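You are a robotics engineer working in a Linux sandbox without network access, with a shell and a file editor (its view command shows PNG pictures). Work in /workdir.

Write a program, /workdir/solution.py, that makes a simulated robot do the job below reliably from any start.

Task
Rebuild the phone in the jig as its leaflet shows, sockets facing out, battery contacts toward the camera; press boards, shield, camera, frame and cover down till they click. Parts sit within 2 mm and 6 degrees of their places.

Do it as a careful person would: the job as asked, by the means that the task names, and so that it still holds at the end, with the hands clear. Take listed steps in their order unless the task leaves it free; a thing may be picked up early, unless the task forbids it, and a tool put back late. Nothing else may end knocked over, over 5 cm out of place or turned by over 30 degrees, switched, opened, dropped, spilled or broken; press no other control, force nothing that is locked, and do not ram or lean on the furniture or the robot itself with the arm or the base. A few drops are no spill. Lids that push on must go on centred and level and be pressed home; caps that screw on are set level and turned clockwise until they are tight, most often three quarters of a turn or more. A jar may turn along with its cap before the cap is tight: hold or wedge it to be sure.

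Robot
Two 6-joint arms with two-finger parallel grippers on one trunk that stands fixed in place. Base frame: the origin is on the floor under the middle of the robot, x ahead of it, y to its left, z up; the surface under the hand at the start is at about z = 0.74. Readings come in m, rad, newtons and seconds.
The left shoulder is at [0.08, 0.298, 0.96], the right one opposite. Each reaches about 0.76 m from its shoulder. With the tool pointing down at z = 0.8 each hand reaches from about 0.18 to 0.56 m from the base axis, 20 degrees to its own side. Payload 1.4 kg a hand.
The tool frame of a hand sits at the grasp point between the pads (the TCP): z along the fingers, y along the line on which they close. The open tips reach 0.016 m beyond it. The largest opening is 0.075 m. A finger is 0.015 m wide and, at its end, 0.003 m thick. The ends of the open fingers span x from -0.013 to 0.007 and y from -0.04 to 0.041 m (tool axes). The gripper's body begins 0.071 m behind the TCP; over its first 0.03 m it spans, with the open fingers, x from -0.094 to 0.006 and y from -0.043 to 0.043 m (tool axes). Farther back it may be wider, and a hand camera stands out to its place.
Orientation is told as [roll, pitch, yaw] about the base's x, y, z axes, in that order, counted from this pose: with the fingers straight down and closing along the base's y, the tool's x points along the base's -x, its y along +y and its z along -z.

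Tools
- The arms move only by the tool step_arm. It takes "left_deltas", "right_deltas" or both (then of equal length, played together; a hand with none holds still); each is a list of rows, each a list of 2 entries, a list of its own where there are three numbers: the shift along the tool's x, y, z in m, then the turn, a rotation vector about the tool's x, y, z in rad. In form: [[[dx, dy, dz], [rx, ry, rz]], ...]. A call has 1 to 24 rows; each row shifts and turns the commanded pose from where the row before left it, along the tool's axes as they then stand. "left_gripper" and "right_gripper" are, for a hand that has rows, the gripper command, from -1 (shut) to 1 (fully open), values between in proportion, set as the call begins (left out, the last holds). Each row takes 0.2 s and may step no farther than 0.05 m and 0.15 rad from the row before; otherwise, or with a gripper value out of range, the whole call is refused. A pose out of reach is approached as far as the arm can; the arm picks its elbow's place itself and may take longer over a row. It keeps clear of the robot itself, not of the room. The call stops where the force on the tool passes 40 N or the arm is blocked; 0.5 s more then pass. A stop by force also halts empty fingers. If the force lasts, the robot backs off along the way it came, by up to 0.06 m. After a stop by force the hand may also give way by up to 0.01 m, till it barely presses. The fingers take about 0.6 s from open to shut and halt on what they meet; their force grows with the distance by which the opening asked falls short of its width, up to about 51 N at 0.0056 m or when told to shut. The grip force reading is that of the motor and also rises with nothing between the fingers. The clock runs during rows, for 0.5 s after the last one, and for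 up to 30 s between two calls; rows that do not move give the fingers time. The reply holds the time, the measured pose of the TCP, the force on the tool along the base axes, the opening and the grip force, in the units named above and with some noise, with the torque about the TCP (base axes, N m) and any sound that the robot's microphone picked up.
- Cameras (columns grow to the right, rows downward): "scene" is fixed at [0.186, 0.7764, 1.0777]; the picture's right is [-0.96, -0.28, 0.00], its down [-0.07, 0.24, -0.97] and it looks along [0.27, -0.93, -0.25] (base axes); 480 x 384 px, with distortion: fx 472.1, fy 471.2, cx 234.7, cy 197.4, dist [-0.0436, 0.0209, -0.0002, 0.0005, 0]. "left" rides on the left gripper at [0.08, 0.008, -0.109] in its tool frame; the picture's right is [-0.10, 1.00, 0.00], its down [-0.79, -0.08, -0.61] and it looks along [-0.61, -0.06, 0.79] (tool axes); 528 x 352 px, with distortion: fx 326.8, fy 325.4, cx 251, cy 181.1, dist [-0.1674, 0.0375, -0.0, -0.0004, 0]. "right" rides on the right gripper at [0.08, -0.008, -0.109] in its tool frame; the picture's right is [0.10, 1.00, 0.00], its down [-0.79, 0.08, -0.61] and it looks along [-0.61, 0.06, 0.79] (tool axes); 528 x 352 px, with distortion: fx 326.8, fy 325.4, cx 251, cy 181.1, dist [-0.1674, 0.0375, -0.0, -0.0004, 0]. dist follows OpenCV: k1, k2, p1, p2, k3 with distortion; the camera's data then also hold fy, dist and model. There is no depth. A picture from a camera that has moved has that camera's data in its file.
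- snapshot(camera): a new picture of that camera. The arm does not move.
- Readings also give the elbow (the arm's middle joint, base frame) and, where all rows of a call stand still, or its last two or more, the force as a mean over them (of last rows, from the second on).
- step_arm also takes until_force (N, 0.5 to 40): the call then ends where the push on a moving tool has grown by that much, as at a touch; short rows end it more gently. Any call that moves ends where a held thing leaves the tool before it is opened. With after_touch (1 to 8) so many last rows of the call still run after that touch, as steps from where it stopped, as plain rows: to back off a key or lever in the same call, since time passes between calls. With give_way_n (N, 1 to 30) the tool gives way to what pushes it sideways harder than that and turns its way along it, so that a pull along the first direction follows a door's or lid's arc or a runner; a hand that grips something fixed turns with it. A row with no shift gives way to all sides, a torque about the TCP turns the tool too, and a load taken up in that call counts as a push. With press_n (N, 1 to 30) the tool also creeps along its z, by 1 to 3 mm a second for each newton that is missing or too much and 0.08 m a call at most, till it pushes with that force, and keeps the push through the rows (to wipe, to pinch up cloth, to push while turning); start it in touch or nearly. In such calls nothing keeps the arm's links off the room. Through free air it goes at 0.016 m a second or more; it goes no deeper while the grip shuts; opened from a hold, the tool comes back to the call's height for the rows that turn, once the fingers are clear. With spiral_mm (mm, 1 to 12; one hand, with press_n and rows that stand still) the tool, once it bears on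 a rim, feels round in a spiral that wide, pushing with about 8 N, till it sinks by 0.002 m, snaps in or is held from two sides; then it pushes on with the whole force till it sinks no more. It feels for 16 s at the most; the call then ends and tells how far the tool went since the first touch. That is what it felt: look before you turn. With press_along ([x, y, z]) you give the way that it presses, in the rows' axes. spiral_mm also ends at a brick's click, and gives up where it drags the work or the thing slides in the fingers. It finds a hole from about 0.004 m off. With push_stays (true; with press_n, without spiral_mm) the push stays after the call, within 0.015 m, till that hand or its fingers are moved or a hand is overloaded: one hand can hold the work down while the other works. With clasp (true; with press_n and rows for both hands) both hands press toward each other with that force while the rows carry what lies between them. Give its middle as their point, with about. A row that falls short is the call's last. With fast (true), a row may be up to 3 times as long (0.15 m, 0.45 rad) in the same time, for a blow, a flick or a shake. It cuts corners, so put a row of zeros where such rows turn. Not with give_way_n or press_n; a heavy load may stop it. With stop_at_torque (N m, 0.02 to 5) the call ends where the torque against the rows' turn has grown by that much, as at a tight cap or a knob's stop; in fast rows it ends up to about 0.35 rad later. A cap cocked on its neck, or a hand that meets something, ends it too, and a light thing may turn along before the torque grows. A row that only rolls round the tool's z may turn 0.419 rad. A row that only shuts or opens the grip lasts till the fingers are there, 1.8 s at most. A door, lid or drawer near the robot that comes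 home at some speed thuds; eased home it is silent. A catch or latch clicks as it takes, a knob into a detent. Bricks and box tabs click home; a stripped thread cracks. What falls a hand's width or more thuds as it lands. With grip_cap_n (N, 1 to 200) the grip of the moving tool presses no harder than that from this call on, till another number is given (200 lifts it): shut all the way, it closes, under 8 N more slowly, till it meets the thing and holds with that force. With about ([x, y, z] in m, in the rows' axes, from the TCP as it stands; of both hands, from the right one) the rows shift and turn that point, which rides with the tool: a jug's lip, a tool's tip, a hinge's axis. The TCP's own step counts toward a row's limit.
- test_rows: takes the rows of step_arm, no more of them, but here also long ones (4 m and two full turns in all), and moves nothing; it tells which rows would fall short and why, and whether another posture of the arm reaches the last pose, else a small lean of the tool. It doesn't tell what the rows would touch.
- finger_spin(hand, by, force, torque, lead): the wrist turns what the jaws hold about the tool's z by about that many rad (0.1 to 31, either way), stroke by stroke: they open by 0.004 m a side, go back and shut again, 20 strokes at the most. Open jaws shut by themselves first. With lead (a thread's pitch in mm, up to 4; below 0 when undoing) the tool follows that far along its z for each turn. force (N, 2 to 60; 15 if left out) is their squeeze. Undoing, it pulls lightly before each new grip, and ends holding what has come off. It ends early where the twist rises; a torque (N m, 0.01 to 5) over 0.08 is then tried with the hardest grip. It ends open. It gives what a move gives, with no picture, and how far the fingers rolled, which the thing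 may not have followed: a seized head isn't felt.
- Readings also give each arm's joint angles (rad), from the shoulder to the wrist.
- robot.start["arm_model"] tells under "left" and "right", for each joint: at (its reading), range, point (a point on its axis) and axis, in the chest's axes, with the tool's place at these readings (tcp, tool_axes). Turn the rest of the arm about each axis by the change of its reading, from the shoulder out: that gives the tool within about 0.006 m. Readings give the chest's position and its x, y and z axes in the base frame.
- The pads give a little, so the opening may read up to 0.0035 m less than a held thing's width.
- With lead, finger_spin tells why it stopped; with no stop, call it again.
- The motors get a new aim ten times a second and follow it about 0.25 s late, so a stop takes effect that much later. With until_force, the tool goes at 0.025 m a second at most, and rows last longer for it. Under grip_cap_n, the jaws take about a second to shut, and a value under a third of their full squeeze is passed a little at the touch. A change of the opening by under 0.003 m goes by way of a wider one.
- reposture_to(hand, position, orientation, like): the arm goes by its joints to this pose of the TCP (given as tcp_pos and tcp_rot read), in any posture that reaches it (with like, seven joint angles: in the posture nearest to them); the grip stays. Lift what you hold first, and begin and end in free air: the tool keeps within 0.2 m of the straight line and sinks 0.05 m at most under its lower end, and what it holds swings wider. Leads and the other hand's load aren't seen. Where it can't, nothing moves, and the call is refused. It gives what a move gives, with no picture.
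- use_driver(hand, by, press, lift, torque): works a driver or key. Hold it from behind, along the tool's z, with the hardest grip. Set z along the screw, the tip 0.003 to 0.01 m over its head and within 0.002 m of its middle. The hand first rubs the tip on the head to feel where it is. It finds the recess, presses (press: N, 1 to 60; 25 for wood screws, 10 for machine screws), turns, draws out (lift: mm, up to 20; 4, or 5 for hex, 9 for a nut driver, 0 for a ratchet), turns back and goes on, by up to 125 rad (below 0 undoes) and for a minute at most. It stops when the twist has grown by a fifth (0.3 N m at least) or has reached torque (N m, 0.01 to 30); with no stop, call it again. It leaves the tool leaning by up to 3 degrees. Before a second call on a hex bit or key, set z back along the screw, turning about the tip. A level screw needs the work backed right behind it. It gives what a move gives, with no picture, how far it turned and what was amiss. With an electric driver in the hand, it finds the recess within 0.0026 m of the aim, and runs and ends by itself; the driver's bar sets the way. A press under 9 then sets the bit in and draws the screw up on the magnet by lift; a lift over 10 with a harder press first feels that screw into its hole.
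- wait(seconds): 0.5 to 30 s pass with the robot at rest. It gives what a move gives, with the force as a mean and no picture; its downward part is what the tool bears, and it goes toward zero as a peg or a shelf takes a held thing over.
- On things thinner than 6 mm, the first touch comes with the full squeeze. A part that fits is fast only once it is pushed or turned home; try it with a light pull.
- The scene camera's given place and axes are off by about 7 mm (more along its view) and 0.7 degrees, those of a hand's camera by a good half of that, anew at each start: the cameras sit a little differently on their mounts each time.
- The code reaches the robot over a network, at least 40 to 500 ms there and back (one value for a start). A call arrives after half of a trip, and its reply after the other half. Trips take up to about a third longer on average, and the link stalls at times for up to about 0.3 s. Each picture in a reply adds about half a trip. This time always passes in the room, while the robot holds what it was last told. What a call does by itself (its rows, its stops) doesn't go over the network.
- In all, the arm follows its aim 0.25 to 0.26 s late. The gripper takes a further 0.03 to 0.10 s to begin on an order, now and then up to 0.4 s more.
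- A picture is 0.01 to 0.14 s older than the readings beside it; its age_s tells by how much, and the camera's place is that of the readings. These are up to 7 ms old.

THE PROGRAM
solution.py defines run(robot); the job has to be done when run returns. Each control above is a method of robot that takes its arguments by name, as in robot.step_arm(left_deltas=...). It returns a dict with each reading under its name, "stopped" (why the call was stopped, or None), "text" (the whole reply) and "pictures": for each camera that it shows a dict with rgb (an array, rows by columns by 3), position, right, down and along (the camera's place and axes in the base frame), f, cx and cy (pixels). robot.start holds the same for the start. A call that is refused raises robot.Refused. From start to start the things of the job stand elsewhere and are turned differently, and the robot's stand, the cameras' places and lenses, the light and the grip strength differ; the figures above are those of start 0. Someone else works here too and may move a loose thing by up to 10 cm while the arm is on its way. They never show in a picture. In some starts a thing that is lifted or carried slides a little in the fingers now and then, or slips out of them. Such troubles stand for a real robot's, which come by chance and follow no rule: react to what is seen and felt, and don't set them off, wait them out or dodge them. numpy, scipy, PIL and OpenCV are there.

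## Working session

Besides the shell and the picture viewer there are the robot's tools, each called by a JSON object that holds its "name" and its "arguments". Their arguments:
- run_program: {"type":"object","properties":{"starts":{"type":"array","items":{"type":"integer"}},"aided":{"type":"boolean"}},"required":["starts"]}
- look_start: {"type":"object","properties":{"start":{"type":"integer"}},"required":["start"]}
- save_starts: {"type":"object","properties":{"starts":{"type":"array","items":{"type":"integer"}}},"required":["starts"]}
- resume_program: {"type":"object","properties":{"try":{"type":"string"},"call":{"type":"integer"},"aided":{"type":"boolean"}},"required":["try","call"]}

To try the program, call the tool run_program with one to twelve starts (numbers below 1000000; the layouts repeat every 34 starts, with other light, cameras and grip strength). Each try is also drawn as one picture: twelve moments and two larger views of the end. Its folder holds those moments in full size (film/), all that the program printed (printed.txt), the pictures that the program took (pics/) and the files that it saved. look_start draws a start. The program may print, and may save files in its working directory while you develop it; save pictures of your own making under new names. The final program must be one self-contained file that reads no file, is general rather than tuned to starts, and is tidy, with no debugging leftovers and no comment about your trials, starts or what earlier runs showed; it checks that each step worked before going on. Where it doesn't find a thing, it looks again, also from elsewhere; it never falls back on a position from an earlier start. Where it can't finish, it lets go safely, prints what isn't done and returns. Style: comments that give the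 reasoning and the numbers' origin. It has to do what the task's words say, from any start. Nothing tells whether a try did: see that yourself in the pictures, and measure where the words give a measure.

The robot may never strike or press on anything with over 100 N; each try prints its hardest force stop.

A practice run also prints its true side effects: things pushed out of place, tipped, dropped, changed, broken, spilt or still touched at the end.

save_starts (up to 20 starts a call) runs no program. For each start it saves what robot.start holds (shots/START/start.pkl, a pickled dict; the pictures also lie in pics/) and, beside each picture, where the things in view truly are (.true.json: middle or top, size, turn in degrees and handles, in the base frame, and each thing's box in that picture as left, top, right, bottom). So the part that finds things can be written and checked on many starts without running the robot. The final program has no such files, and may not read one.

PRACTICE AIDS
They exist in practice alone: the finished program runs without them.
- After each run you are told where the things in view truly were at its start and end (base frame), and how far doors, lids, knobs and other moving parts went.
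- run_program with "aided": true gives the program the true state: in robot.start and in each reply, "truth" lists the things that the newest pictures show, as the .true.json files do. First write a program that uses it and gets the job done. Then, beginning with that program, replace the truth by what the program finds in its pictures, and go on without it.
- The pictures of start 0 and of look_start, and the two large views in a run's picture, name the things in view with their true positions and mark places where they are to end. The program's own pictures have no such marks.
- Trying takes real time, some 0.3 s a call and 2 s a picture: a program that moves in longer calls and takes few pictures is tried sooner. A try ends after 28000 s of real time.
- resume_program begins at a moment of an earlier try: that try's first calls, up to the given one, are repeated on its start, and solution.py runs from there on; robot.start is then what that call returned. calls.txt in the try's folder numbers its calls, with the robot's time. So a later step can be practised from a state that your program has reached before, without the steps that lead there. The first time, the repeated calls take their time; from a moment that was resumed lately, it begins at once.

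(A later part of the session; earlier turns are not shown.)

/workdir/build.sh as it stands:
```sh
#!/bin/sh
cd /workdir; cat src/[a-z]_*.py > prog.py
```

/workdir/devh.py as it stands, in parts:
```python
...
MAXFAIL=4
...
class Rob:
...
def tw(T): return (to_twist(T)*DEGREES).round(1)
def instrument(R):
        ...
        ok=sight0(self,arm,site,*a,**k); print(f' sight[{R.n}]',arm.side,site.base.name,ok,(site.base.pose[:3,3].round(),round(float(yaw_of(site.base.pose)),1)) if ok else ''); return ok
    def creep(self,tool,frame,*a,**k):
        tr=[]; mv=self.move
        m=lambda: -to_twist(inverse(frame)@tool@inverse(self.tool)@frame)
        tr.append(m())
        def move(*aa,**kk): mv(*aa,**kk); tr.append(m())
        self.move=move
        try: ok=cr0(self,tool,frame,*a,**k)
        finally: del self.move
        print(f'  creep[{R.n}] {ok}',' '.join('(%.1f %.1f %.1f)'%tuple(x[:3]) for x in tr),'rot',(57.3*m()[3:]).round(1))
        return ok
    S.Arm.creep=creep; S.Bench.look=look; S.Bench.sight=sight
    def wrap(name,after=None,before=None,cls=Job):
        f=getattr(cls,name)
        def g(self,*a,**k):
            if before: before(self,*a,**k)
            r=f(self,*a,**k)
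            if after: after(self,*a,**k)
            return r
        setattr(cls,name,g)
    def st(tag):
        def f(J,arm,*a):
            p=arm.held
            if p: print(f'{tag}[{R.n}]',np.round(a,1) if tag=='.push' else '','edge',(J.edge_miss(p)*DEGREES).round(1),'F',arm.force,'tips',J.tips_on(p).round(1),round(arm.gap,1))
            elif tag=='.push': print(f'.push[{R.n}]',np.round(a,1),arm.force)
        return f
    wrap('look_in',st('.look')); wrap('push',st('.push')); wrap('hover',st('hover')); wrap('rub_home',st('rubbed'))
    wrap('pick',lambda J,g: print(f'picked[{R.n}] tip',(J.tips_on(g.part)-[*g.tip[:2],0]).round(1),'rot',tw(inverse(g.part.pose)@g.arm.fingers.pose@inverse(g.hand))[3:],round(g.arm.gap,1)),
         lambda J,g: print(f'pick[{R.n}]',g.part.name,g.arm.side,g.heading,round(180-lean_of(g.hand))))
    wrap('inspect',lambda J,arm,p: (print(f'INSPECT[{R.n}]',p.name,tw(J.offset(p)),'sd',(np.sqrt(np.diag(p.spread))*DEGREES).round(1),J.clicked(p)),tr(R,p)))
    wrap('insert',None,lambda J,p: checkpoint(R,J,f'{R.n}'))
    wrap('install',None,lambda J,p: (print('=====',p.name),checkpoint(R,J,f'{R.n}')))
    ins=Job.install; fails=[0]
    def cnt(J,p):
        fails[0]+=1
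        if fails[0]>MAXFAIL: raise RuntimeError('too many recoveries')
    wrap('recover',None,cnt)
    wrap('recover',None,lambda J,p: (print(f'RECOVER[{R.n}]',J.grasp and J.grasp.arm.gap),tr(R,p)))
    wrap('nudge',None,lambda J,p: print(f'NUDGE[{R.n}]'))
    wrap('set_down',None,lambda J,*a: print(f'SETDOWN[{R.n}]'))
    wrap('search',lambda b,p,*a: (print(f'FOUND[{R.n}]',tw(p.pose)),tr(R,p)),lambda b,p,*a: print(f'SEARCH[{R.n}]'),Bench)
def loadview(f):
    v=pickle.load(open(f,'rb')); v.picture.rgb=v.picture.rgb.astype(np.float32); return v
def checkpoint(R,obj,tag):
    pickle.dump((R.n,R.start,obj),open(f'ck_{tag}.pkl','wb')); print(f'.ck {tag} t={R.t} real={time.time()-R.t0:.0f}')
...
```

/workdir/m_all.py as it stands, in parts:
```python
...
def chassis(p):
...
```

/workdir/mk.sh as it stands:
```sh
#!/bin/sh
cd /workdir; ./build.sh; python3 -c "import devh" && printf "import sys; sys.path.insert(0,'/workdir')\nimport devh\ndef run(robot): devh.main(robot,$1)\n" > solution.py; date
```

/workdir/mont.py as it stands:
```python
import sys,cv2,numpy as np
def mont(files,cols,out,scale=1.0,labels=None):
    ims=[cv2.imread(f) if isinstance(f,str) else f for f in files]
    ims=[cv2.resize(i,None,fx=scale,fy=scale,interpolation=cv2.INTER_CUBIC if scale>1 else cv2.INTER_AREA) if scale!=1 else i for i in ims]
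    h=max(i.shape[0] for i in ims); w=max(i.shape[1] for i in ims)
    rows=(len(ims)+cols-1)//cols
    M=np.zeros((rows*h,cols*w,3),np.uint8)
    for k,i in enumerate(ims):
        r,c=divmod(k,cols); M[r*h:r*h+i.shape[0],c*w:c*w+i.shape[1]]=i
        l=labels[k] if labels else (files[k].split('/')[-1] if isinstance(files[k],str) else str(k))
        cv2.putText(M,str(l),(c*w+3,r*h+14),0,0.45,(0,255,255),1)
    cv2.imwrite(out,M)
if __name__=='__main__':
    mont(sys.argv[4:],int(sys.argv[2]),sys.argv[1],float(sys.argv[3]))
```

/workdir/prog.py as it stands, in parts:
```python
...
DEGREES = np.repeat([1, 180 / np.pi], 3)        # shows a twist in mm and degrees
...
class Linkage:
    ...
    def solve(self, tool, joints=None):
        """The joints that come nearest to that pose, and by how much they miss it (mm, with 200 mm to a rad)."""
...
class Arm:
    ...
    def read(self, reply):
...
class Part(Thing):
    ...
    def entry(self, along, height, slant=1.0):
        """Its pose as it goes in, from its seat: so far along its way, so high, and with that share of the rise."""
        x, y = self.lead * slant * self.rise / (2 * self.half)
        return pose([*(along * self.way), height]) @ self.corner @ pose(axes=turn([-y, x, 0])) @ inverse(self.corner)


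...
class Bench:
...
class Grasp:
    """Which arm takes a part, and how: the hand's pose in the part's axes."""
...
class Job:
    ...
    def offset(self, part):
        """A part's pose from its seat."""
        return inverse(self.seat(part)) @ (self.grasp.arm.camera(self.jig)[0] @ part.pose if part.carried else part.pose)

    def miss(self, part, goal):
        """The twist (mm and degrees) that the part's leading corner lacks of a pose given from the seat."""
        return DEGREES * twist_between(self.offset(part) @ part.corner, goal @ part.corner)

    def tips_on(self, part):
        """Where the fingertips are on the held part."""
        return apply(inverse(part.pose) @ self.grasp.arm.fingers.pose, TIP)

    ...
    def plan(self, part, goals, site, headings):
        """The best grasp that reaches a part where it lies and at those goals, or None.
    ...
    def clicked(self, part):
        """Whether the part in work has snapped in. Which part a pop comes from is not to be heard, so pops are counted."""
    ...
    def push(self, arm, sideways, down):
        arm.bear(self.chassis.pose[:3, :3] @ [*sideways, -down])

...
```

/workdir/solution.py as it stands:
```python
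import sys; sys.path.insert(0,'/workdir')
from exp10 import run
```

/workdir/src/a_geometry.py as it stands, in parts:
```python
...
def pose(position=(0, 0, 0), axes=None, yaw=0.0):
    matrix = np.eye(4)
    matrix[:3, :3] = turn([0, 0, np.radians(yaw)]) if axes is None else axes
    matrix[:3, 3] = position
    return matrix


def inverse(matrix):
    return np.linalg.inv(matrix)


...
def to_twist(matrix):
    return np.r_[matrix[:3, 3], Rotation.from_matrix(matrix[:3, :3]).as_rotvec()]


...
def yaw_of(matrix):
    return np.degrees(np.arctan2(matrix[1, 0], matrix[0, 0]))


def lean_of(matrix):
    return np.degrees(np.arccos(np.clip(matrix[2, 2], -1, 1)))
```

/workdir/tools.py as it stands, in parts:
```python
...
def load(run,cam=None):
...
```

```bash
cd /workdir; cat src/c_vision.py
```

```text
# ---------------------------------------------------------------------------------------------
# Seeing. The readings are off by more than the parts may be, so every pose that matters comes
# from laying the shapes' edges over those of a picture.

class Picture:
    """A picture, addressed in the pixels of an ideal pinhole camera centred on its axis."""

    def __init__(self, data):
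        self.rgb = np.asarray(data["rgb"], np.float32)
        self.f = data["f"]
        self.scale = np.array([data["f"], data.get("fy", data["f"])])
        self.centre = np.array([data["cx"], data["cy"]])
        self.dist = data.get("dist", np.zeros(5))
        axes = np.array([data["right"], data["down"], data["along"]]).T
        self.pose = pose(1000 * np.array(data["position"]), Rotation.from_matrix(axes).as_matrix())

    def halved(self):
        small = copy.copy(self)
        small.rgb, small.f, small.scale, small.centre = cv2.pyrDown(self.rgb), self.f / 2, self.scale / 2, self.centre / 2
        return small

    def project(self, points):
        return self.f * points[..., :2] / np.maximum(points[..., 2:], 1.0)

    def pixels(self, uv):
        k1, k2, p1, p2, k3 = self.dist
        x, y = uv[..., 0] / self.f, uv[..., 1] / self.f
        r2 = np.minimum(x * x + y * y, 2.0)         # the lens's polynomial folds back far outside the picture
        radial = 1 + r2 * (k1 + r2 * (k2 + r2 * k3))
        bent = np.stack([x * radial + 2 * p1 * x * y + p2 * (r2 + 2 * x * x),
                         y * radial + 2 * p2 * x * y + p1 * (r2 + 2 * y * y)], -1)
        return bent * self.scale + self.centre

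    def inside(self, uv, margin=2):
        xy = self.pixels(uv)
        return ((xy >= margin) & (xy <= np.array(self.rgb.shape[1::-1]) - 1 - margin)).all(-1)

    def sample(self, uv):
        xy = self.pixels(uv).astype(np.float32)
        return cv2.remap(self.rgb, xy, None, cv2.INTER_CUBIC, borderMode=cv2.BORDER_REPLICATE)


def cast(rays, placed):
    """Depth, colour and owner of what each ray (x / z, y / z) meets first, of (thing, pose in the camera)."""
    shape = rays.shape[:-1]
    u, v = np.ascontiguousarray(rays.reshape(-1, 2).T)
    rays = np.array([u, v, np.ones(len(u))])
    depth, owner = np.full(len(u), 1e6), np.full(len(u), -1)
    colour = np.tile(np.r_[MAT_COLOUR, 0.0], (len(u), 1))
    for index, (thing, at) in enumerate(placed):
        for solid in thing.solids:
            corners = apply(at, solid.corners)
            box = corners[:, :2] / np.maximum(corners[:, 2:], 1.0)
            low, high = box.min(0), box.max(0)
            near = np.flatnonzero((u >= low[0]) & (u <= high[0]) & (v >= low[1]) & (v <= high[1]))
            normals = solid.planes[:, :3] @ at[:3, :3].T
            outside = solid.planes[:, 3] - normals @ at[:3, 3]
            front = outside > 0
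            if not len(near) or not front.any():
                continue
            # In terms of 1 / depth, a ray enters at the least value of the faces turned to the camera.
            nearness = (normals / -outside[:, None]) @ rays[:, near]
            face, enter = nearness[front].argmin(0), nearness[front].min(0)
            hit = (enter > nearness[~front].max(0)) & (enter * depth[near] > 1)
            depth[near[hit]], owner[near[hit]] = 1 / enter[hit], index
            upward = solid.planes[front, 2][face[hit]] > 0.7
            colour[near[hit]] = np.where(upward[:, None], solid.top, solid.side)
    return depth.reshape(shape), colour.reshape(shape + (4,)), owner.reshape(shape)


class Edges:
    """Points on the visible edges of the first few placed things, and where the picture has each."""

    SPACING = 3.5       # px between the points of an edge
    STEP = 0.5          # px between the samples of a profile across it
    HALF = 6            # samples to either side that make up a profile; the lens blurs by about 1 px

    def __init__(self, picture, placed, count, reach):
        rows = np.vstack([self.strew(picture, *placed[index], index) for index in range(count)])
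        rows = rows[picture.inside(picture.project(rows[:, :3]), 4)]
        uv, normal = picture.project(rows[:, :3]), rows[:, [4, 3]] * [1, -1]
        depth, colour, _ = cast(self.across(uv, normal, np.array([-0.05, 0.05])) / picture.f, placed)
        seen = (depth.min(1) > rows[:, 2] - 0.3) & (np.abs(colour[:, 0] - colour[:, 1]).max(1) > 12)
        self.points, self.uv, self.normal = rows[seen, :3], uv[seen], normal[seen]
        self.weight, self.owner = rows[seen, 5], rows[seen, 6].astype(int)
        self.place = self.worth = np.zeros((0, 3))
        if seen.any():
            self.find(picture, placed, reach, colour[seen, :, 3].max(1) > 0)

    def strew(self, picture, thing, at, index):
        """Rows of: point in the camera, direction in the picture, weight, index."""
        ends = apply(at, thing.edges)
        ends = ends[ends[:, :, 2].min(1) > 10]
        line = np.diff(picture.project(ends), axis=1)[:, 0]
        length = np.linalg.norm(line, axis=1)
        count = np.where(length < 0.8, 0, np.maximum(1, np.round(length / self.SPACING))).astype(int)
        which = np.repeat(np.arange(len(ends)), count)
        share = (np.arange(len(which)) - np.repeat(np.cumsum(count) - count, count) + 0.5) / count[which]
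        start, end = ends[which, 0], ends[which, 1]
        along = share * start[:, 2] / (share * start[:, 2] + (1 - share) * end[:, 2])
        return np.c_[start + along[:, None] * (end - start), line[which] / length[which, None],
                     np.minimum(1, length[which] / count[which] / self.SPACING), np.full(len(which), index)]

    @staticmethod
    def across(uv, normal, offsets):
        return uv[:, None] + offsets[:, None] * normal[:, None]

    def find(self, picture, placed, reach, shiny):
        """Sets the three best places of each point along its normal (px), and their worth (0 to 1)."""
        step, half, extra = self.STEP, self.HALF, round(reach / self.STEP)
        offsets = np.arange(-half, half + 1) * step
        window = np.exp(-0.5 * (offsets / 2.0) ** 2)

        # The change of colour to be expected across the edge, neighbouring edges included.
        near = self.across(self.uv, self.normal, (np.arange(-half - 1, half + 1) + 0.5) * step)
        expected = np.diff(cast(near / picture.f, placed)[1][..., :3], axis=1)
        expected = gaussian_filter1d(expected, 0.9 / step, axis=1, mode="constant")
        size = np.sqrt((expected ** 2).sum(2) @ window)[:, None] + 1e-3

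        # The change found in the picture, averaged along the edge against the grain.
        far = self.across(self.uv, self.normal, (np.arange(-half - extra - 1, half + extra + 1) + 0.5) * step)
        along = (self.normal[:, ::-1] * [-1, 1])[:, None]
        found = sum(picture.sample(far + side * along) for side in (-1.2, 0, 1.2)) / 3
        found = gaussian_filter1d(np.diff(found, axis=1), 0.5 / step, axis=1)
        found = np.lib.stride_tricks.sliding_window_view(found, len(window), axis=1)
        response = np.einsum("nsck,nkc->ns", found, window[:, None] * expected) / size
        energy = np.sqrt(np.einsum("nsck,nsck,k->ns", found, found, window))
        gain = response / size

        # A shiny face may mirror anything, so a plain step of any colour counts as its edge too.
        bump = np.exp(-0.5 * (offsets / 0.9) ** 2)
        plain = np.linalg.norm(found[shiny] @ (bump * window / np.sqrt(window @ bump ** 2)), axis=2)
        odd = plain.max(1) > 1.4 * response[shiny].max(1)
        odd_rows = np.flatnonzero(shiny)[odd]
        response[odd_rows], gain[shiny] = plain[odd], 1
        self.weight[odd_rows] *= 0.5

        # A peak is worth more the more alike the profiles are, in form and, within what light does, in size.
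        before, middle, after = response[:, :-2], response[:, 1:-1], response[:, 2:]
        likeness, gain = middle / (energy[:, 1:-1] + 1), gain[:, 1:-1]
        worth = (np.clip((likeness - 0.45) / 0.35, 0, 1) * np.clip((gain - 0.15) / 0.35, 0, 1)
                 * np.clip(4 / np.maximum(gain, 1e-3) - 0.5, 0.3, 1) * np.clip(middle / 10, 0, 1))
        worth *= (middle > before) & (middle >= after)
        place = step * (np.arange(1 - extra, extra) + 0.5 * (after - before) / np.maximum(2 * middle - after - before, 1e-6))
        best = np.argsort(-worth, axis=1)[:, :3]
        self.worth = np.take_along_axis(worth, best, 1) * self.weight[:, None]
        self.place = np.where(self.worth > 0, np.take_along_axis(place, best, 1), 0)

    def slopes(self, picture, frame):
        """How far each point moves along its normal (px) for a twist of that frame."""
        depth = self.points[:, 2:]
        pull = picture.f * np.c_[self.normal / depth, -(self.normal * self.points[:, :2]).sum(1, keepdims=True) / depth ** 2]
        pull = pull @ frame[:3, :3]
        return np.c_[pull, np.cross(apply(inverse(frame), self.points), pull)]


def agreement(place, worth, shift, scale):
    """For points shifted so: the weight and the place of the peak that suits each best."""
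    weights = worth / (1 + ((place - shift[:, None]) / scale) ** 2) ** 2
    best = weights.argmax(1), np.arange(len(place))
    return weights[best[::-1]], place[best[::-1]]


def refine(slopes, place, worth, centre, start, scales):
    """A robust fit of unknowns that are expected at centre, give or take 1. Gives them, their score, their precision."""
    unknowns = start
    for scale in scales:
        weights, places = agreement(place, worth, slopes @ unknowns, scale)
        weighted = slopes.T * (weights / scale ** 2)
        precision = weighted @ slopes + np.eye(len(start))
        unknowns = np.linalg.solve(precision, weighted @ places + centre)
    score = agreement(place, worth, slopes @ unknowns, 1.5 * scales[-1])[0].sum() - 0.5 * np.sum((unknowns - centre) ** 2)
    return unknowns, score, precision


def explore(slopes, place, worth, centre):
    """The same where wrong edges may lie nearer than the right ones: refines the best of many random guesses."""
    guesses = centre + np.random.default_rng(0).standard_normal((1200, len(centre))) * np.linspace(0.3, 1.5, 1200)[:, None]
    some = slice(None, None, 1 + len(place) // 250)
    misses = place[some] - (guesses @ slopes[some].T)[..., None]
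    scores = (worth[some] / (1 + misses ** 2 / 6) ** 2).max(2).sum(1) - 0.5 * ((guesses - centre) ** 2).sum(1)
    starts = [np.zeros(len(centre)), *guesses[np.argsort(-scores)[:10]]]
    return max((refine(slopes, place, worth, centre, start, (3, 2.2, 1.6, 1.2, 1, 0.8)) for start in starts), key=lambda fit: fit[1])[0]


class View:
    """The poses of a camera and of the traced things that explain a picture best. Other things only hide these."""

    def __init__(self, picture, camera, pivot, camera_spread, traced, others=(), guess=None):
        self.picture, self.traced, self.others = picture, list(traced), list(others)
        self.first_camera, self.pivot = camera, pose(pivot)
        self.first_poses = [thing.pose for thing in traced]
        # Six unknowns for the camera (about the pivot) and for each thing, in units of their spreads.
        self.roots = [root(camera_spread)] + [root(thing.spread) for thing in traced]
        self.unknowns = np.zeros((len(self.roots), 6)) if guess is None else guess
        self.update()
        for level, reach in ((picture.halved(), 11), (picture, 7), (picture, 3), (picture, 2.5)):
            self.fit(level, reach)

    def update(self):
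        twists = [from_twist(factor @ unknowns) for factor, unknowns in zip(self.roots, self.unknowns)]
        self.camera = self.pivot @ twists[0] @ inverse(self.pivot) @ self.first_camera
        self.poses = [first @ twist for first, twist in zip(self.first_poses, twists[1:])]
        room = inverse(self.camera)
        poses = self.poses + [thing.pose for thing in self.others]
        self.placed = [(thing, at if thing.carried else room @ at) for thing, at in zip(self.traced + self.others, poses)]

    def fit(self, picture, reach):
        edges = Edges(picture, self.placed, len(self.traced), reach)
        standing = ~np.array([thing.carried for thing in self.traced])[edges.owner]
        blocks = [-edges.slopes(picture, inverse(self.camera) @ self.pivot) * standing[:, None]]
        blocks += [edges.slopes(picture, at) * (edges.owner == index)[:, None]
                   for index, (_, at) in enumerate(self.placed[:len(self.traced)])]
        blocks = [block_slopes @ factor for block_slopes, factor in zip(blocks, self.roots)]

        # Whatever may be more than 1 px off is first sought by itself, the camera before the things.
        steps, shift = np.zeros_like(self.unknowns), np.zeros(len(edges.place))
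        for index, slopes in enumerate(blocks if reach > 3 else []):
            rows = slopes.any(1)
            if rows.any() and np.sqrt((slopes[rows] ** 2).sum(1).mean()) > 1:
                steps[index] = explore(slopes[rows], edges.place[rows] - shift[rows, None], edges.worth[rows], -self.unknowns[index])
                shift += slopes @ steps[index]
        slopes = np.hstack(blocks)
        steps, _, precision = refine(slopes, edges.place, edges.worth, -self.unknowns.ravel(), steps.ravel(),
                                              (1.5, 1.2, 1, 0.8, 0.7, 0.7))
        self.unknowns = self.unknowns + steps.reshape(-1, 6)
        factors = block_diag(*self.roots)
        self.covariance = factors @ np.linalg.solve(precision, factors.T)
        self.found = np.bincount(edges.owner, agreement(edges.place, edges.worth, slopes @ steps, 1.0)[0], len(self.traced))
        self.sought = np.bincount(edges.owner, edges.weight, len(self.traced))
        # A third of the edges finds a peak by chance, so a fit gains nothing by bringing more of them into view.
        self.merit = self.found.sum() - 0.3 * self.sought.sum() - 0.5 * np.sum(self.unknowns ** 2)
        self.update()

    def support(self, *things):
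        """The share of those things' edges that the picture bears out."""
        which = [self.traced.index(thing) for thing in things]
        return self.found[which].sum() / (self.sought[which].sum() + 1)

    def spread_of(self, thing=None):
        first = 0 if thing is None else 6 * self.traced.index(thing) + 6
        return self.covariance[first:first + 6, first:first + 6]

    def pose_of(self, thing):
        return self.poses[self.traced.index(thing)]


def best_view(picture, camera, pivot, camera_spread, traced, others=(), good=0.6, restarts=6):
    """Edges are sought within 22 px only, so where the first fit is poor it is begun anew elsewhere."""
    best = View(picture, camera, pivot, camera_spread, traced, others)
    random = np.random.default_rng(0)
    for _ in range(restarts):
        if best.support(*traced) > good:
            break
        guess = 1.3 * random.standard_normal(best.unknowns.shape)
        best = max(best, View(picture, camera, pivot, camera_spread, traced, others, guess), key=lambda view: view.merit)
    return best


class Plan:
    """A picture redrawn as if from above, for a level plane; in it a thing of unknown place and turn can be sought."""

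    def __init__(self, picture, camera, hiding, limits, height, cell):
        self.camera, self.height, self.cell = camera, height, cell
        self.corner = np.array([limits[0], limits[2]], float)
        x, y = np.meshgrid(np.arange(limits[0], limits[1], cell), np.arange(limits[2], limits[3], cell))
        points = apply(inverse(camera), np.stack([x, y, np.full(x.shape, height)], -1))
        uv = picture.project(points)
        self.seen = picture.inside(uv) & (points[..., 2] > 30) & (cast(uv / picture.f, hiding)[2] < 0)
        self.seen = cv2.erode(self.seen.astype(np.uint8), np.ones((3, 3))) > 0
        self.rgb = cv2.GaussianBlur(picture.sample(uv), (0, 0), 0.7)
        self.rgb[~self.seen] = np.median(self.rgb[self.seen], axis=0) if self.seen.any() else 0

    def paint(self, solids, at, slant, radius, ground):
        """The solids as this plan would show them round its middle cell, painted from the lowest up."""
        size = 2 * radius + 1
        canvas = np.tile(np.float32(ground), (2 * size, 2 * size, 1))
        for solid in sorted(solids, key=lambda solid: solid.level):
            corners = apply(at, solid.corners)
            flat = (corners[:, :2] + (corners[:, 2:] - self.height) * slant) / self.cell + radius + 0.25
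            flat = np.round(16 * flat).astype(np.int32)
            cv2.fillConvexPoly(canvas, cv2.convexHull(flat), solid.side[:3].tolist(), shift=3)
            cv2.fillConvexPoly(canvas, flat[len(flat) // 2:], solid.top[:3].tolist(), shift=3)
        return cv2.GaussianBlur(cv2.resize(canvas, (size, size), interpolation=cv2.INTER_AREA), (0, 0), 0.7)

    def matches(self, solids, foot, yaws, tile, ground=MAT_COLOUR, count=4):
        """The likeliest poses of solids that stand at that height."""
        reach = max(np.linalg.norm(solid.corners[:, :2], axis=1).max() for solid in solids)
        radius, side = int(reach / self.cell) + 3, int(tile / self.cell)
        padded = cv2.copyMakeBorder(self.rgb, *[radius] * 4, cv2.BORDER_REPLICATE)
        found = []
        # A thing is seen at a slant that changes across the plan, so it is painted anew for each tile.
        for row, column in itertools.product(range(0, self.seen.shape[0], side), range(0, self.seen.shape[1], side)):
            seen = self.seen[row:row + side, column:column + side]
            if seen.mean() < 0.05:
                continue
            area = padded[row:row + len(seen) + 2 * radius, column:column + seen.shape[1] + 2 * radius]
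            middle = self.corner + self.cell * (np.array([column, row]) + side / 2)
            slant = (middle - self.camera[:2, 3]) / (self.camera[2, 3] - self.height)
            for yaw in yaws:
                template = self.paint(solids, pose([0, 0, foot], yaw=yaw), slant, radius, ground)
                _, score, _, cell = cv2.minMaxLoc(cv2.matchTemplate(area, template, cv2.TM_CCOEFF_NORMED))
                found.append((score, pose([*(self.corner + self.cell * (np.array(cell) + [column, row])), foot], yaw=yaw)))
        kept = []
        for _, at in sorted(found, key=lambda pair: -pair[0]):
            if len(kept) < count and all(np.linalg.norm(to_twist(inverse(other) @ at) * [1, 1, 1, 0, 0, reach]) > 0.4 * reach
                                         for other in kept):
                kept.append(at)
        return kept
```

```bash
cd /workdir; cat src/b_shapes.py; cat ed.py zz.py
```

```text
# ---------------------------------------------------------------------------------------------
# Shapes. Each thing is a few convex solids. Its origin is the middle of its underside, and its
# y runs toward the camera end of the phone. Sizes (mm) and colours (RGB) are measured from
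# pictures of the hand cameras, to about 0.2 mm. A fourth colour entry of 1 marks a shiny face.

class Solid:
    """A convex body: the planes that bound it, its edges and its colours."""

    def __init__(self, low, high, top, side=None):
        low, high = np.asarray(low, float), np.asarray(high, float)
        self.corners, self.level = np.vstack([low, high]), high[0, 2]
        planes = ConvexHull(self.corners).equations
        self.planes = planes[np.unique(planes.round(4), axis=0, return_index=True)[1]]
        self.edges = np.concatenate([np.stack([high, np.roll(high, -1, 0)], 1),
                                     np.stack([low, np.roll(low, -1, 0)], 1),
                                     np.stack([low, high], 1)])
        self.top = np.r_[top, 0][:4].astype(float)
        self.side = self.top * [0.7, 0.7, 0.7, 1] if side is None else np.r_[side, 0][:4].astype(float)
        if high[0, 2] - low[0, 2] < 0.1:
            self.edges = self.edges[:len(high)]

    def placed(self, at):
        twin = copy.copy(self)
        twin.corners, twin.edges, twin.planes = apply(at, self.corners), apply(at, self.edges), self.planes @ inverse(at)
        twin.level = self.level + at[2, 3]
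        return twin


def span(half_x, half_y, x=0.0, y=0.0):
    return x - half_x, x + half_x, y - half_y, y + half_y


def outline(limits, radius, steps):
    """The corners of a rectangle (left, right, near, far), themselves rounded in so many steps."""
    left, right, near, far = limits
    radius = min(radius, (right - left) / 2 - 0.01, (far - near) / 2 - 0.01)
    centres = [(right - radius, far - radius), (left + radius, far - radius),
               (left + radius, near + radius), (right - radius, near + radius)]
    angles = np.linspace(0, np.pi / 2, steps + 1)
    return np.array([(x + radius * np.cos(angle), y + radius * np.sin(angle))
                     for quarter, (x, y) in enumerate(centres) for angle in angles + quarter * np.pi / 2])


def prism(corners, low, high, top, side=None):
    ones = np.ones((len(corners), 1))
    return Solid(np.hstack([corners, low * ones]), np.hstack([corners, max(high, low + 0.02) * ones]), top, side)


def block(limits, low, high, top, side=None, radius=0.0):
    return prism(outline(limits, radius, 0 if radius == 0 else 2 if radius < 2 else 4), low, high, top, side)


def disc(radius, low, high, top, side=None, x=0.0, y=0.0):
    return block(span(radius, radius, x, y), low, high, top, side, radius)


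def patch(limits, height, colour, radius=0.0):
    """Print on a face."""
    return block(limits, height, height, colour, colour, radius)


def wall(limits, radius, width, low, high, top, side):
    """A wall of that width just inside a rounded rectangle."""
    steps = 3 * (radius > 0)
    outer = outline(limits, radius, steps)
    inner = outline(np.add(limits, [width, -width, width, -width]), max(0, radius - width), steps)
    return [prism(np.array([outer[i - 1], outer[i], inner[i], inner[i - 1]]), low, high, top, side)
            for i in range(len(outer))]


MAT_COLOUR = (108, 138, 115)
SILVER, SILVER_SIDE = (130, 132, 122, 1), (105, 106, 96, 1)
CHIP, DARK = (42, 43, 42), (22, 22, 21)
PINK, PINK_SIDE = (165, 110, 118), (85, 56, 58)
BOTH = (-1, 1)


def jig_shape():
    blue, steel, steel_side = (50, 72, 105), (120, 125, 125, 1), (80, 92, 95)
    solids = [block(span(41.8, 79.7), -24, -16.9, blue, (32, 50, 70), 5.6), block(span(22, 48.5), -16.9, 0, blue, blue)]
    solids += [disc(3, -15.3, -15.3, (130, 132, 130), x=36 * i, y=74 * j) for i in BOTH for j in BOTH]
    for j in BOTH:
        solids += [block(span(31.9, 6.8, y=55.2 * j), -16.9, 0.3, (95, 98, 98), steel_side),
                   block(span(31.9, 1.55, y=60.45 * j), 0.3, 1.1, steel, steel_side)]
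        solids += [block(span(1.55, 5.3, 30.35 * i, 53.6 * j), 0.3, 1.1, steel, steel_side) for i in BOTH]
    return solids


def chassis_shape():
    gold, bed, rib, rib_side = (165, 125, 65), (85, 85, 72, 1), (44, 44, 42), (27, 27, 26)
    pockets = [(span(5.85, 8.35, -17.55, 46.4), 0), (span(7.35, 7.35, 0, 45.95), 0), (span(6.85, 6.85, 17.05, 46.45), 6.85),
               (span(13.45, 7.6, -10.5, -48), 0), (span(9.85, 7.5, 14.1, -48), 0)]
    return [block(span(27.6, 57.5), 0, 3.1, (38, 38, 37), (33, 33, 31), 6.7),
            *wall(span(27.6, 57.5), 6.7, 1.5, 3.1, 4.4, rib, rib_side),
            *(piece for limits, radius in pockets for piece in wall(limits, radius, 0.9, 3.1, 4.6, rib, rib_side)),
            block((-24.45, 24.45, 11, 36), 3.1, 4, bed, DARK), block((18.45, 24.45, -18, 11), 3.1, 4, bed, DARK),
            patch(span(20, 23, -4.45, -15.5), 3.12, (135, 137, 135)),
            patch((-20, 11.1, -27.6, -2.5), 3.16, (160, 162, 160), 1.5),
            patch(span(1.9, 1, -17.55, 46.4), 3.2, gold), patch(span(2.45, 1, 0, 45.95), 3.2, gold),
            patch(span(4.85, 1, -10.5, -48), 3.2, gold), patch(span(3.45, 1, 14.1, -48), 3.2, gold)]


def white_board_shape():
    posts = [(2.7, 4.5, -56, -14), (3.2, 3.4, 40, -14), (5.6, 4, 22, -60), (6.1, 4.6, 34, 56),
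             (3.7, 3.9, -8, -14), (8.2, 3.9, -42, -60), (17, 8.3, -46, 54), (1.8, 5.8, -24.6, 28.8)]
    return [block(span(84.5, 84.5), 0, 5.6, (165, 165, 162), (95, 98, 92), 5.6),
            *(block(span(*post), 5.6, 12 if post[2] == 34 else 14, PINK, PINK_SIDE) for post in posts)]


def grey_board_shape():
    return [block(span(84.8, 99.9), 0, 5.3, (105, 108, 112, 1), (70, 72, 75, 1), 5.7),
            block(span(15.1, 12, 0, -76), 5.3, 14, PINK, PINK_SIDE)]


def logic_shape():
    teal, teal_side, fence = (38, 88, 86), (25, 48, 44), (150, 150, 143, 1)
    return [block((-24.55, 24.55, 1.9, 27.1), 0, 1, teal, teal_side), block((18.4, 24.55, -27.1, 1.9), 0, 1, teal, teal_side),
            block(span(7.9, 6.95, 13, 14.6), 1, 3.6, SILVER, SILVER_SIDE),
            block(span(8.6, 6.5, -11, 14.6), 1, 2.6, fence, fence), patch(span(7.6, 5.5, -11, 14.6), 2.6, (38, 44, 46))]


def shield_shape():
    return [block(span(10.15, 8.15), 0, 2.7, (155, 157, 145, 1), SILVER_SIDE),
            *(patch(span(0.4, 0.4, 3.5 * i, -4.4), 2.7, CHIP) for i in range(-2, 3))]


def buzzer_shape():
    return [disc(5.3, 0, 4.5, (150, 115, 55, 1), (110, 90, 42, 1)), disc(3.65, 4.5, 4.5, CHIP, CHIP)]


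def earphone_shape():
    return [block(span(4.4, 6.9), 0, 4.8, (42, 76, 125), (33, 50, 80)), patch(span(3.3, 1.6, -0.3, -3.4), 4.8, (125, 105, 60, 1))]


def camera_shape():
    return [block(span(5.9, 5.9), 0, 5.25, SILVER, SILVER_SIDE), disc(4.35, 5.25, 7.2, (45, 45, 48), (28, 28, 28)),
            disc(2.2, 7.2, 7.2, (40, 62, 90))]


def speaker_shape():
    return [block(span(8.4, 6.05), 0, 4.6, (50, 52, 50), (34, 36, 34)),
            patch(span(7.35, 5.1), 4.62, (165, 167, 165), 2.6), patch(span(5.55, 3.35), 4.66, (55, 57, 58), 1.9)]


def port_shape():
    return [block(span(12, 6.15), 0, 1.2, (42, 110, 52), (30, 66, 33)),
            block(span(4.2, 3.05, 0.5, -2.9), 1.2, 4.35, SILVER, SILVER_SIDE),
            block(span(4.4, 2.65, 0.5, 3.4), 1.2, 4, CHIP, DARK), block(span(2, 1.8, -8.9), 1.2, 1.8, (115, 95, 48))]


def frame_shape():
    white, white_side = (185, 190, 186), (150, 158, 148)
    left, right, near, far = -25.5, 15.9, -39.1, 8.1        # the battery's window
    deck = outline(span(28.2, 58.3), 7.3, 3)
    pieces = [np.vstack([deck[deck[:, 1] > 0], [(-28.2, far), (28.2, far)]]),
              np.vstack([deck[deck[:, 1] < 0], [(28.2, near), (-28.2, near)]]),
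              outline((-28.2, left, near, far), 0, 0), outline((right, 28.2, near, far), 0, 0)]
    screws = [(-21.9, 50), (-21.9, 14.3), (21.2, 30.1), (21.2, 14.2), (20.1, -42.3), (-0.5, -53.2)]
    return [*wall(span(29.55, 59.7), 8.8, 1.6, 0, 4.4, white, white_side),
            *wall(span(28.2, 58.3), 7.3, 1.2, 4.4, 7, white, white_side),
            *(prism(piece, 7, 7.45, white, white_side) for piece in pieces),
            patch(span(6.55, 6, -0.3, 46.4), 7.45, (70, 55, 58, 1)),
            *(patch(span(0.95, 0.95, x, y), 7.45, (70, 72, 70)) for x, y in screws),
            *(patch(span(5.3, 0.3, 13.65, -48 + 2.2 * i), 7.45, (65, 60, 60)) for i in (-1, 0, 1))]


def battery_shape():
    yellow = (135, 140, 40)
    return [block(span(19.7, 22.8), 0, 5.9, (42, 42, 38), (30, 33, 30), 0.85),
            patch((-18.6, 18.7, -22.2, -17.3), 5.9, yellow), patch((-11.5, 11.6, -2.1, 6.1), 5.9, yellow),
            patch((-17.1, -5.9, 19, 22.6), 5.9, (140, 112, 60))]       # the contacts, at the end of +y


def cover_shape():
    return [block(span(29.4, 59.55), 0, 4.3, (150, 45, 45), (95, 34, 32), 9),
            patch(span(5.35, 5.35, 0.1, 46.5), 4.3, (40, 36, 36, 1), 4), disc(1.8, 4.3, 4.3, (190, 185, 165), x=11.15, y=46.7),
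            *(patch(span(5.4, 0.3, 13.85, -48.2 + 2.2 * i), 4.3, (50, 22, 22)) for i in (-1, 0, 1))]


def fingers_shape(gap):
    """Both fingers along the tool's axes; their side toward the camera is flat, at x = 6.5."""
    grey = (52, 54, 53)
    # For each cross section: z, x of the back, how far the inner face recedes, thickness.
    sections = [(16, -5.8, 0, 2.8), (-10.6, -28, 0.6, 6.9), (-45, -61.8, 3.5, 18.4), (-80, -90, 3.5, 23)]
    solids = []
    for side in BOTH:
        rings = [[(back, side * (gap / 2 + inner), z), (6.5, side * (gap / 2 + inner), z),
                  (6.5, side * (gap / 2 + inner + thick), z), (back, side * (gap / 2 + inner + 1), z)]
                 for z, back, inner, thick in sections]
        tip, shank, base = (Solid(upper, lower, grey, grey) for lower, upper in zip(rings, rings[1:]))
        shank.edges, base.edges = shank.edges[8:], base.edges[:0]       # the base only hides things
        solids += [tip, shank, base]
    return solids


class Thing:
    """A shape, its pose and the spread of that. The pose of what a hand carries is in its camera's axes."""

    def __init__(self, name, solids):
        self.name = name
        self.pose, self.spread, self.carried = None, np.zeros((6, 6)), False
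        self.reshape(solids)

    def reshape(self, solids):
        self.solids = solids
        self.edges = np.concatenate([solid.edges for solid in solids])
        self.corners = np.concatenate([solid.corners for solid in solids])
        self.height = self.corners[:, 2].max()


def sub(f,a,b,n=1):
    s=open(f).read(); assert s.count(a)>=1,(f,a)
    if n==1: assert s.count(a)==1,(f,a,s.count(a))
    open(f,'w').write(s.replace(a,b))
A='src/a_geometry.py';B='src/b_shapes.py'; C='src/c_vision.py'; D='src/d_arm.py'; E='src/e_bench.py'; F='src/f_job.py'
"""zz.py RUN name|- mode half_x half_y scale cols looks..."""
import sys,glob
from devh import *
from mont import mont
run,name,mode,hx,hy,sc,cols=sys.argv[1:8]
ims=[zoom(loadview(glob.glob(f'runs/{run}*/z/{int(k):03d}.pkl')[0]),None if name=='-' else name,(int(hx),int(hy)),float(sc),mode) for k in sys.argv[8:]]
mont(ims,int(cols),'v/m.png',1,sys.argv[8:])
```

```bash
cd /workdir; python3 - <<'EOF'
s=open('devh.py').read()
a=s.index("    def creep(self,tool,frame"); b=s.index("def loadview")
new='''    def creep(self,tool,frame,*a,**k):
        tr=[]; mv=self.move
        m=lambda: -to_twist(inverse(frame)@tool@inverse(self.tool)@frame)
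        tr.append(m())
        def move(*aa,**kk): mv(*aa,**kk); tr.append(m())
        self.move=move
        try: cr0(self,tool,frame,*a,**k)
        finally: del self.move
        print(f'  creep[{R.n}]',' '.join('(%.1f %.1f %.1f)'%tuple(x[:3]) for x in tr),'rot',(57.3*m()[3:]).round(1))
    S.Arm.creep=creep; S.Bench.look=look; S.Bench.sight=sight
    steer0=Job.steer
    def steer(J,arm,p,goal,*a,**k):
        tr=[]; mv=arm.move
        m=lambda: '(%.1f %.1f %.1f|%.1f %.1f %.1f)'%(*(-J.miss(p,np.eye(4))[:3]),*(arm.force@J.chassis.pose[:3,:3]))
        tr.append(m())
        def move(*aa,**kk): mv(*aa,**kk); tr.append(m())
        arm.move=move
        try: steer0(J,arm,p,goal,*a,**k)
        finally:
            del arm.move
            print(f'  steer[{R.n}]',' '.join(tr))
    Job.steer=steer
    weigh0=Bench.weigh
    def weigh(b,p,*a):
        r=weigh0(b,p,*a); print('  weigh %.1f'%r[0],tw(inverse(p.seat)@r[1])); return r
    Bench.weigh=weigh
    def wrap(name,after=None,before=None,cls=Job):
        f=getattr(cls,name)
        def g(self,*a,**k):
            if before: before(self,*a,**k)
            r=f(self,*a,**k)
            if after: after(self,*a,**k)
            return r
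        setattr(cls,name,g)
    def st(tag):
        def f(J,arm,*a):
            p=arm.held
            ex=f'{np.round(a[0],1)} {a[1]}' if tag=='.push' else ''
            if p: print(f'{tag}[{R.n}]',ex,'edge',(-J.miss(p,np.eye(4))).round(1),'F',arm.force,'tips',J.tips_on(p).round(1),round(arm.gap,1))
            elif tag=='.push': print(f'.push[{R.n}]',ex,arm.force)
        return f
    wrap('look_in',st('.look')); wrap('push',st('.push')); wrap('hover',st('hover')); wrap('rub_home',st('rubbed'))
    wrap('pick',lambda J,g: print(f'picked[{R.n}] tip',(J.tips_on(g.part)-[*g.tip[:2],0]).round(1),'rot',tw(inverse(g.part.pose)@g.arm.fingers.pose@inverse(g.hand))[3:],round(g.arm.gap,1)),
         lambda J,g: print(f'pick[{R.n}]',g.part.name,g.arm.side,g.heading,round(180-lean_of(g.hand))))
    wrap('inspect',lambda J,arm,p: (print(f'INSPECT[{R.n}]',p.name,tw(J.offset(p)),'sd',(np.sqrt(np.diag(p.spread))*DEGREES).round(1),J.clicked(p),J.popped),tr(R,p)))
    wrap('insert',None,lambda J,p: checkpoint(R,J,f'{R.n}'))
    wrap('install',None,lambda J,p: (print('=====',p.name),checkpoint(R,J,f'{R.n}')))
    fails=[0]
    def cnt(J,p):
        fails[0]+=1
        if fails[0]>MAXFAIL: raise RuntimeError('too many recoveries')
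    wrap('recover',None,cnt)
    wrap('recover',None,lambda J,p: (print(f'RECOVER[{R.n}]',J.grasp and J.grasp.arm.gap),tr(R,p)))
    wrap('nudge',None,lambda J,p: print(f'NUDGE[{R.n}]'))
    wrap('touch',None,lambda J,p: print(f'TOUCH[{R.n}]',p.name))
    wrap('set_down',None,lambda J,*a: print(f'SETDOWN[{R.n}]'))
    wrap('search',lambda b,p,*a: (print(f'FOUND[{R.n}]',tw(p.pose)),tr(R,p)),lambda b,p,*a: print(f'SEARCH[{R.n}]'),Bench)
'''
open('devh.py','w').write(s[:a]+new+s[b:])
EOF
cat > sh.sh <<'EOF'
#!/bin/sh
grep -v '^$\|^ look\|^  creep\|^  steer\|^  weigh\|^\.\|^ sight' /workdir/runs/$1*/printed.txt -h | cut -c1-170
EOF
ls shots/0 shots/0/*; python3 -c "
import pickle; L=pickle.load(open('layouts.pkl','rb')); print(type(L)); print(L[0] if not isinstance(L,dict) else list(L.items())[0])" | cut -c1-1500; grep -l "reaches" u*.py
```

```text
shots/0/start.pkl

shots/0:
pics
start.pkl

shots/0/pics:
000_left.json
000_left.png
000_left.true.json
000_right.json
000_right.png
000_right.true.json
000_scene.json
000_scene.png
000_scene.true.json
<class 'dict'>
(0, (array([[ 2.22044605e-16,  1.00000000e+00,  0.00000000e+00,
         5.23000000e+02],
       [-1.00000000e+00,  2.22044605e-16, -0.00000000e+00,
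         4.80000000e+01],
       [-0.00000000e+00,  0.00000000e+00,  1.00000000e+00,
         7.64000000e+02],
       [ 0.00000000e+00,  0.00000000e+00,  0.00000000e+00,
         1.00000000e+00]]), array([[-5.15038075e-01,  8.57167301e-01,  0.00000000e+00,
         4.63000000e+02],
       [-8.57167301e-01, -5.15038075e-01, -0.00000000e+00,
         2.38000000e+02],
       [-0.00000000e+00,  0.00000000e+00,  1.00000000e+00,
         7.54000000e+02],
       [ 0.00000000e+00,  0.00000000e+00,  0.00000000e+00,
         1.00000000e+00]]), array([[-5.00000000e-01,  8.66025404e-01,  0.00000000e+00,
         5.03000000e+02],
       [-8.66025404e-01, -5.00000000e-01, -0.00000000e+00,
        -1.29000000e+02],
       [-0.00000000e+00,  0.00000000e+00,  1.00000000e+00,
         7.54000000e+02],
       [ 0.00000000e+00,  0.00000000e+00,  0.00000000e+00,
         1.00000000e+00]])))
```

```bash
cd /workdir; ./build.sh; cat > u15.py <<'EOF'
import pickle,sys
from devh import *
L=pickle.load(open('layouts.pkl','rb'))
class Fake:
    def __init__(s,start): s.start=start
for k in range(34):
    st=pickle.load(open(f'shots/{k}/start.pkl','rb'))
    J=Job(Fake(st)); b=J.bench
    jig,w,g=L[k]
    b.jig.base.pose=jig; b.chassis.pose=jig
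    for site,T in zip(b.boards,(w,g)):
        site.base.pose=pose([*T[:2,3],740],T[:3,:3])
        for p in site.parts: p.pose=site.base.pose@p.home
    for s in b.sites: s.fix=object()
    out=[]
    for p in b.parts:
        seat=J.seat(p); hs=(0,-90,90) if p.name=='battery' else (0,)
        G=J.plan(p,[seat,seat@p.entry(0,0)],J.jig,hs)
        out.append('----' if G is None else f'{G.arm.side[0]}{round(180-lean_of(G.hand))}'+('*' if G.heading else ' '))
    print(k,jig[:2,3],w[:2,3],round(yaw_of(w)),g[:2,3],round(yaw_of(g)),' '.join(out),flush=True)
EOF
time python3 u15.py
```

```text
0 [523.  48.] [463. 238.] -121 [ 503. -129.] -120 l25  l20  l30  l40  l25  l20  l20  l35  r35  r35 
1 [523.  -2.] [462. 157.] -64 [ 527. -168.] -99 l35  l30  r40  r35  l35  l20  r25  r25  r25  r25 
2 [523.  48.] [472. 242.] -120 [ 410. -119.] -112 l25  l20  l35  l45  l30  l20  l20  l20  r35  l30 
3 [573. -52.] [537.  92.] -102 [ 498. -252.] -59 l50  l50  ---- r40  l50  l35  r35  r30  ---- r30 
4 [573. -52.] [513. 103.] -78 [ 456. -231.] -52 l50  l50  r45  r45  l50  r35  r25  r30  ---- r30 
5 [573.  48.] [527. 245.] -123 [ 569. -145.] -120 l40  l35  l50  ---- l45  l25  l35  r45  r40  r45 
6 [523.  48.] [532. 242.] -63 [ 524. -129.] -58 l25  l25  l35  l45  l30  l20  l20  r35  r30  r35 Traceback (most recent call last):
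  File "/workdir/u15.py", line 9, in <module>
    jig,w,g=L[k]
            ~^^^
KeyError: 7

real	0m41.484s
user	0m38.204s
sys	0m0.494s
```

```bash
cd /workdir; cat > u15.py <<'EOF'
import pickle,sys
from devh import *
L=pickle.load(open('layouts.pkl','rb'))
print(sorted(L))
class Fake:
    def __init__(s,start): s.start=start
J=Job(Fake(pickle.load(open(f'shots/0/start.pkl','rb')))); b=J.bench
for k in sorted(L):
    jig,w,g=L[k]
    b.jig.base.pose=jig; b.chassis.pose=jig
    for site,T in zip(b.boards,(w,g)):
        site.base.pose=pose([*T[:2,3],740],T[:3,:3])
        for p in site.parts: p.pose=site.base.pose@p.home
    for s in b.sites: s.fix=object()
    out=[]
    for p in b.parts:
        seat=J.seat(p); hs=(0,-90,90) if p.name=='battery' else (0,)
        G=J.plan(p,[seat,seat@p.entry(0,0)],J.jig,hs)
        if G is None:
            o=''
            for arm in b.arms:
              for tilt in (50,55):
                G=Grasp(arm,p,0,tilt); e=[]
                for at in (p.pose,seat,seat@p.entry(0,0)):
                    j,m=arm.linkage.solve(at@G.hand); e.append('%.2f%s'%(j[2],'' if m<0.3 and (np.abs(j[:,None]-arm.linkage.range)>0.06).all() else '!'))
                o+=f'\n       {p.name} {arm.side[0]}{tilt} '+' '.join(e)
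            out.append(o+'\n')
        else: out.append(f'{G.arm.side[0]}{round(180-lean_of(G.hand))}'+('*' if G.heading else ' '))
    print(k,jig[:2,3],w[:2,3],round(yaw_of(w)),g[:2,3],round(yaw_of(g)),' '.join(out),flush=True)
EOF
time python3 u15.py
```

```text
[0, 1, 2, 3, 4, 5, 6, 10, 11, 12, 13, 14, 15, 16, 17, 20, 21, 22, 24, 25, 26, 27, 30, 31, 32, 33]
0 [523.  48.] [463. 238.] -121 [ 503. -129.] -120 l25  l20  l30  l40  l25  l20  l20  l35  r35  r35 
1 [523.  -2.] [462. 157.] -64 [ 527. -168.] -99 l30  l25  l40  r40  l30  l20  r25  r25  r25  r25 
2 [523.  48.] [472. 242.] -120 [ 410. -119.] -112 l25  l20  l30  l40  l25  l20  l20  l20  r35  l25 
3 [573. -52.] [537.  92.] -102 [ 498. -252.] -59 l50  l45  
       camera l50 2.03 0.72 0.34!
       camera l55 2.11 0.92 0.72
       camera r50 0.73 1.33 1.19
       camera r55 0.88 1.44 1.33
 r45  l50  l35  r40  r30  
       battery l50 0.16! 1.24 1.11
       battery l55 0.14! 1.35 1.24
       battery r50 1.17! 1.66 1.64
       battery r55 1.03! 1.75 1.73
 r30 
4 [573. -52.] [513. 103.] -78 [ 456. -231.] -52 l50  l45  r45  r45  l50  r35  r25  r30  
       battery l50 0.43! 1.24 1.11
       battery l55 0.23! 1.35 1.24
       battery r50 1.38! 1.66 1.64
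       battery r55 1.27! 1.75 1.73
 r30 
5 [573.  48.] [527. 245.] -123 [ 569. -145.] -120 l35  l30  l45  l50  l40  l20  l30  r45  r45  r45 
6 [523.  48.] [532. 242.] -63 [ 524. -129.] -58 l25  l20  l30  l40  l25  l20  l20  r35  r30  r35 
10 [523.  48.] [419. 213.] -78 [ 501. -141.] -111 l25  l20  l30  l40  l25  l20  l20  l35  r35  r35 
11 [573. -52.] [556. 102.] -88 [ 528. -253.] -56 l50  l45  r50  r45  l50  l35  r35  r30  
       battery l50 0.08! 1.24 1.11
       battery l55 0.06! 1.35 1.24
       battery r50 0.70! 1.66 1.64
       battery r55 0.03! 1.75 1.73
 r30 
12 [573. -52.] [453. 125.] -76 [ 461. -230.] -117 l50  r40  r45  r45  l50  r30  r25  r30  r30  r30 
13 [573. -52.] [495. 129.] -85 [ 452. -209.] -92 l50  l45  r45  r45  l50  l35  r30  r30  r30  r30 
14 [573. -52.] [492. 141.] -62 [ 482. -211.] -82 l50  l45  r45  r45  l50  r30  r25  r30  r30  r30 
15 [573.  98.] [488. 260.] -81 [558. -52.] -83 l30  l25  l35  l45  l35  l20  l25  l30  l40* 
       cover l50 0.64 1.87 1.75
       cover l55 0.83 1.95 1.85
       cover r50 1.83 0.97 0.74
       cover r55 1.92 1.11 0.94

16 [523. -52.] [448. 146.] -102 [ 430. -202.] -103 l40  l35  l45  r30  l40  l25  r30  r20  r20  r20 
17 [523.  48.] [469. 229.] -100 [ 494. -118.] -76 l25  l20  l30  l40  l25  l20  l20  l35  r35  r35 
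20 [ 523. -102.] [528.  37.] -94 [ 448. -298.] -86 l50  r40  r35  r30  r45  r35  r20  r20  r20  r20 
21 [623.  48.] [524. 227.] -77 [ 522. -115.] -68 l45  l45  l50  
       buzzer l50 2.10 0.81 0.43!
       buzzer l55 2.17 1.00 0.28!
       buzzer r50 0.53 0.03! 0.54!
       buzzer r55 0.79 0.45 0.03!
 l50  l30  l40  l45  
       battery l50 0.43! 1.40 1.30
       battery l55 0.24! 1.51 1.43
       battery r50 1.36 0.84 0.81
       battery r55 1.29! 1.01 0.99
 
       cover l50 0.03! 1.46 1.31
       cover l55 0.03! 1.56 1.43
       cover r50 2.08 0.98 0.73
       cover r55 2.16 1.13 0.94

22 [523.  -2.] [458. 170.] -85 [ 432. -162.] -83 l30  l25  l40  r40  l30  l20  l30  r25  r25  r25 
24 [523.  48.] [460. 243.] -79 [ 390. -116.] -74 l25  l20  l30  l40  l25  l20  l20  l20  r35  r35 
25 [573.  98.] [486. 262.] -69 [ 513. -104.] -117 l30  l25  l35  l45  l35  l20  l25  l30  l40* l35 
26 [573.  -2.] [547. 189.] -83 [ 511. -197.] -73 l40  l40  l50  
       buzzer l50 1.98 0.98 0.37!
       buzzer l55 2.05 1.13 0.65
       buzzer r50 0.71 1.19 1.07
       buzzer r55 0.90 1.31 1.22
 l45  l30  l40  r40  r35  r40 
27 [573. -52.] [511. 151.] -79 [ 495. -246.] -102 l50  l45  r50  r45  l50  l35  r35  r30  r30  r30 
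30 [573.  98.] [442. 258.] -103 [484. -64.] -72 l30  l25  l35  l45  l35  l20  l25  l25  l40* 
       cover l50 0.62 1.87 1.75
       cover l55 0.75 1.95 1.85
       cover r50 2.18 0.97 0.74
       cover r55 2.26 1.11 0.94

31 [523. -52.] [416.  86.] -84 [ 514. -239.] -73 r40  r25  r35  r30  l40  r20  r20  r20  r20  r20 
32 [573.  98.] [478. 288.] -100 [464. -69.] -99 l30  l25  l35  l45  l35  l20  l25  l25  l40* l30 
33 [523. -52.] [491.  90.] -98 [ 424. -205.] -105 l40  l35  r40  r30  l40  l25  r20  r20  r20  r20 
real	2m21.080s
user	2m12.178s
sys	0m0.091s
```

```bash
cd /workdir; ./mk.sh "None,[2,3,4,5,6]"
```

```text
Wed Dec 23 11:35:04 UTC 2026
```

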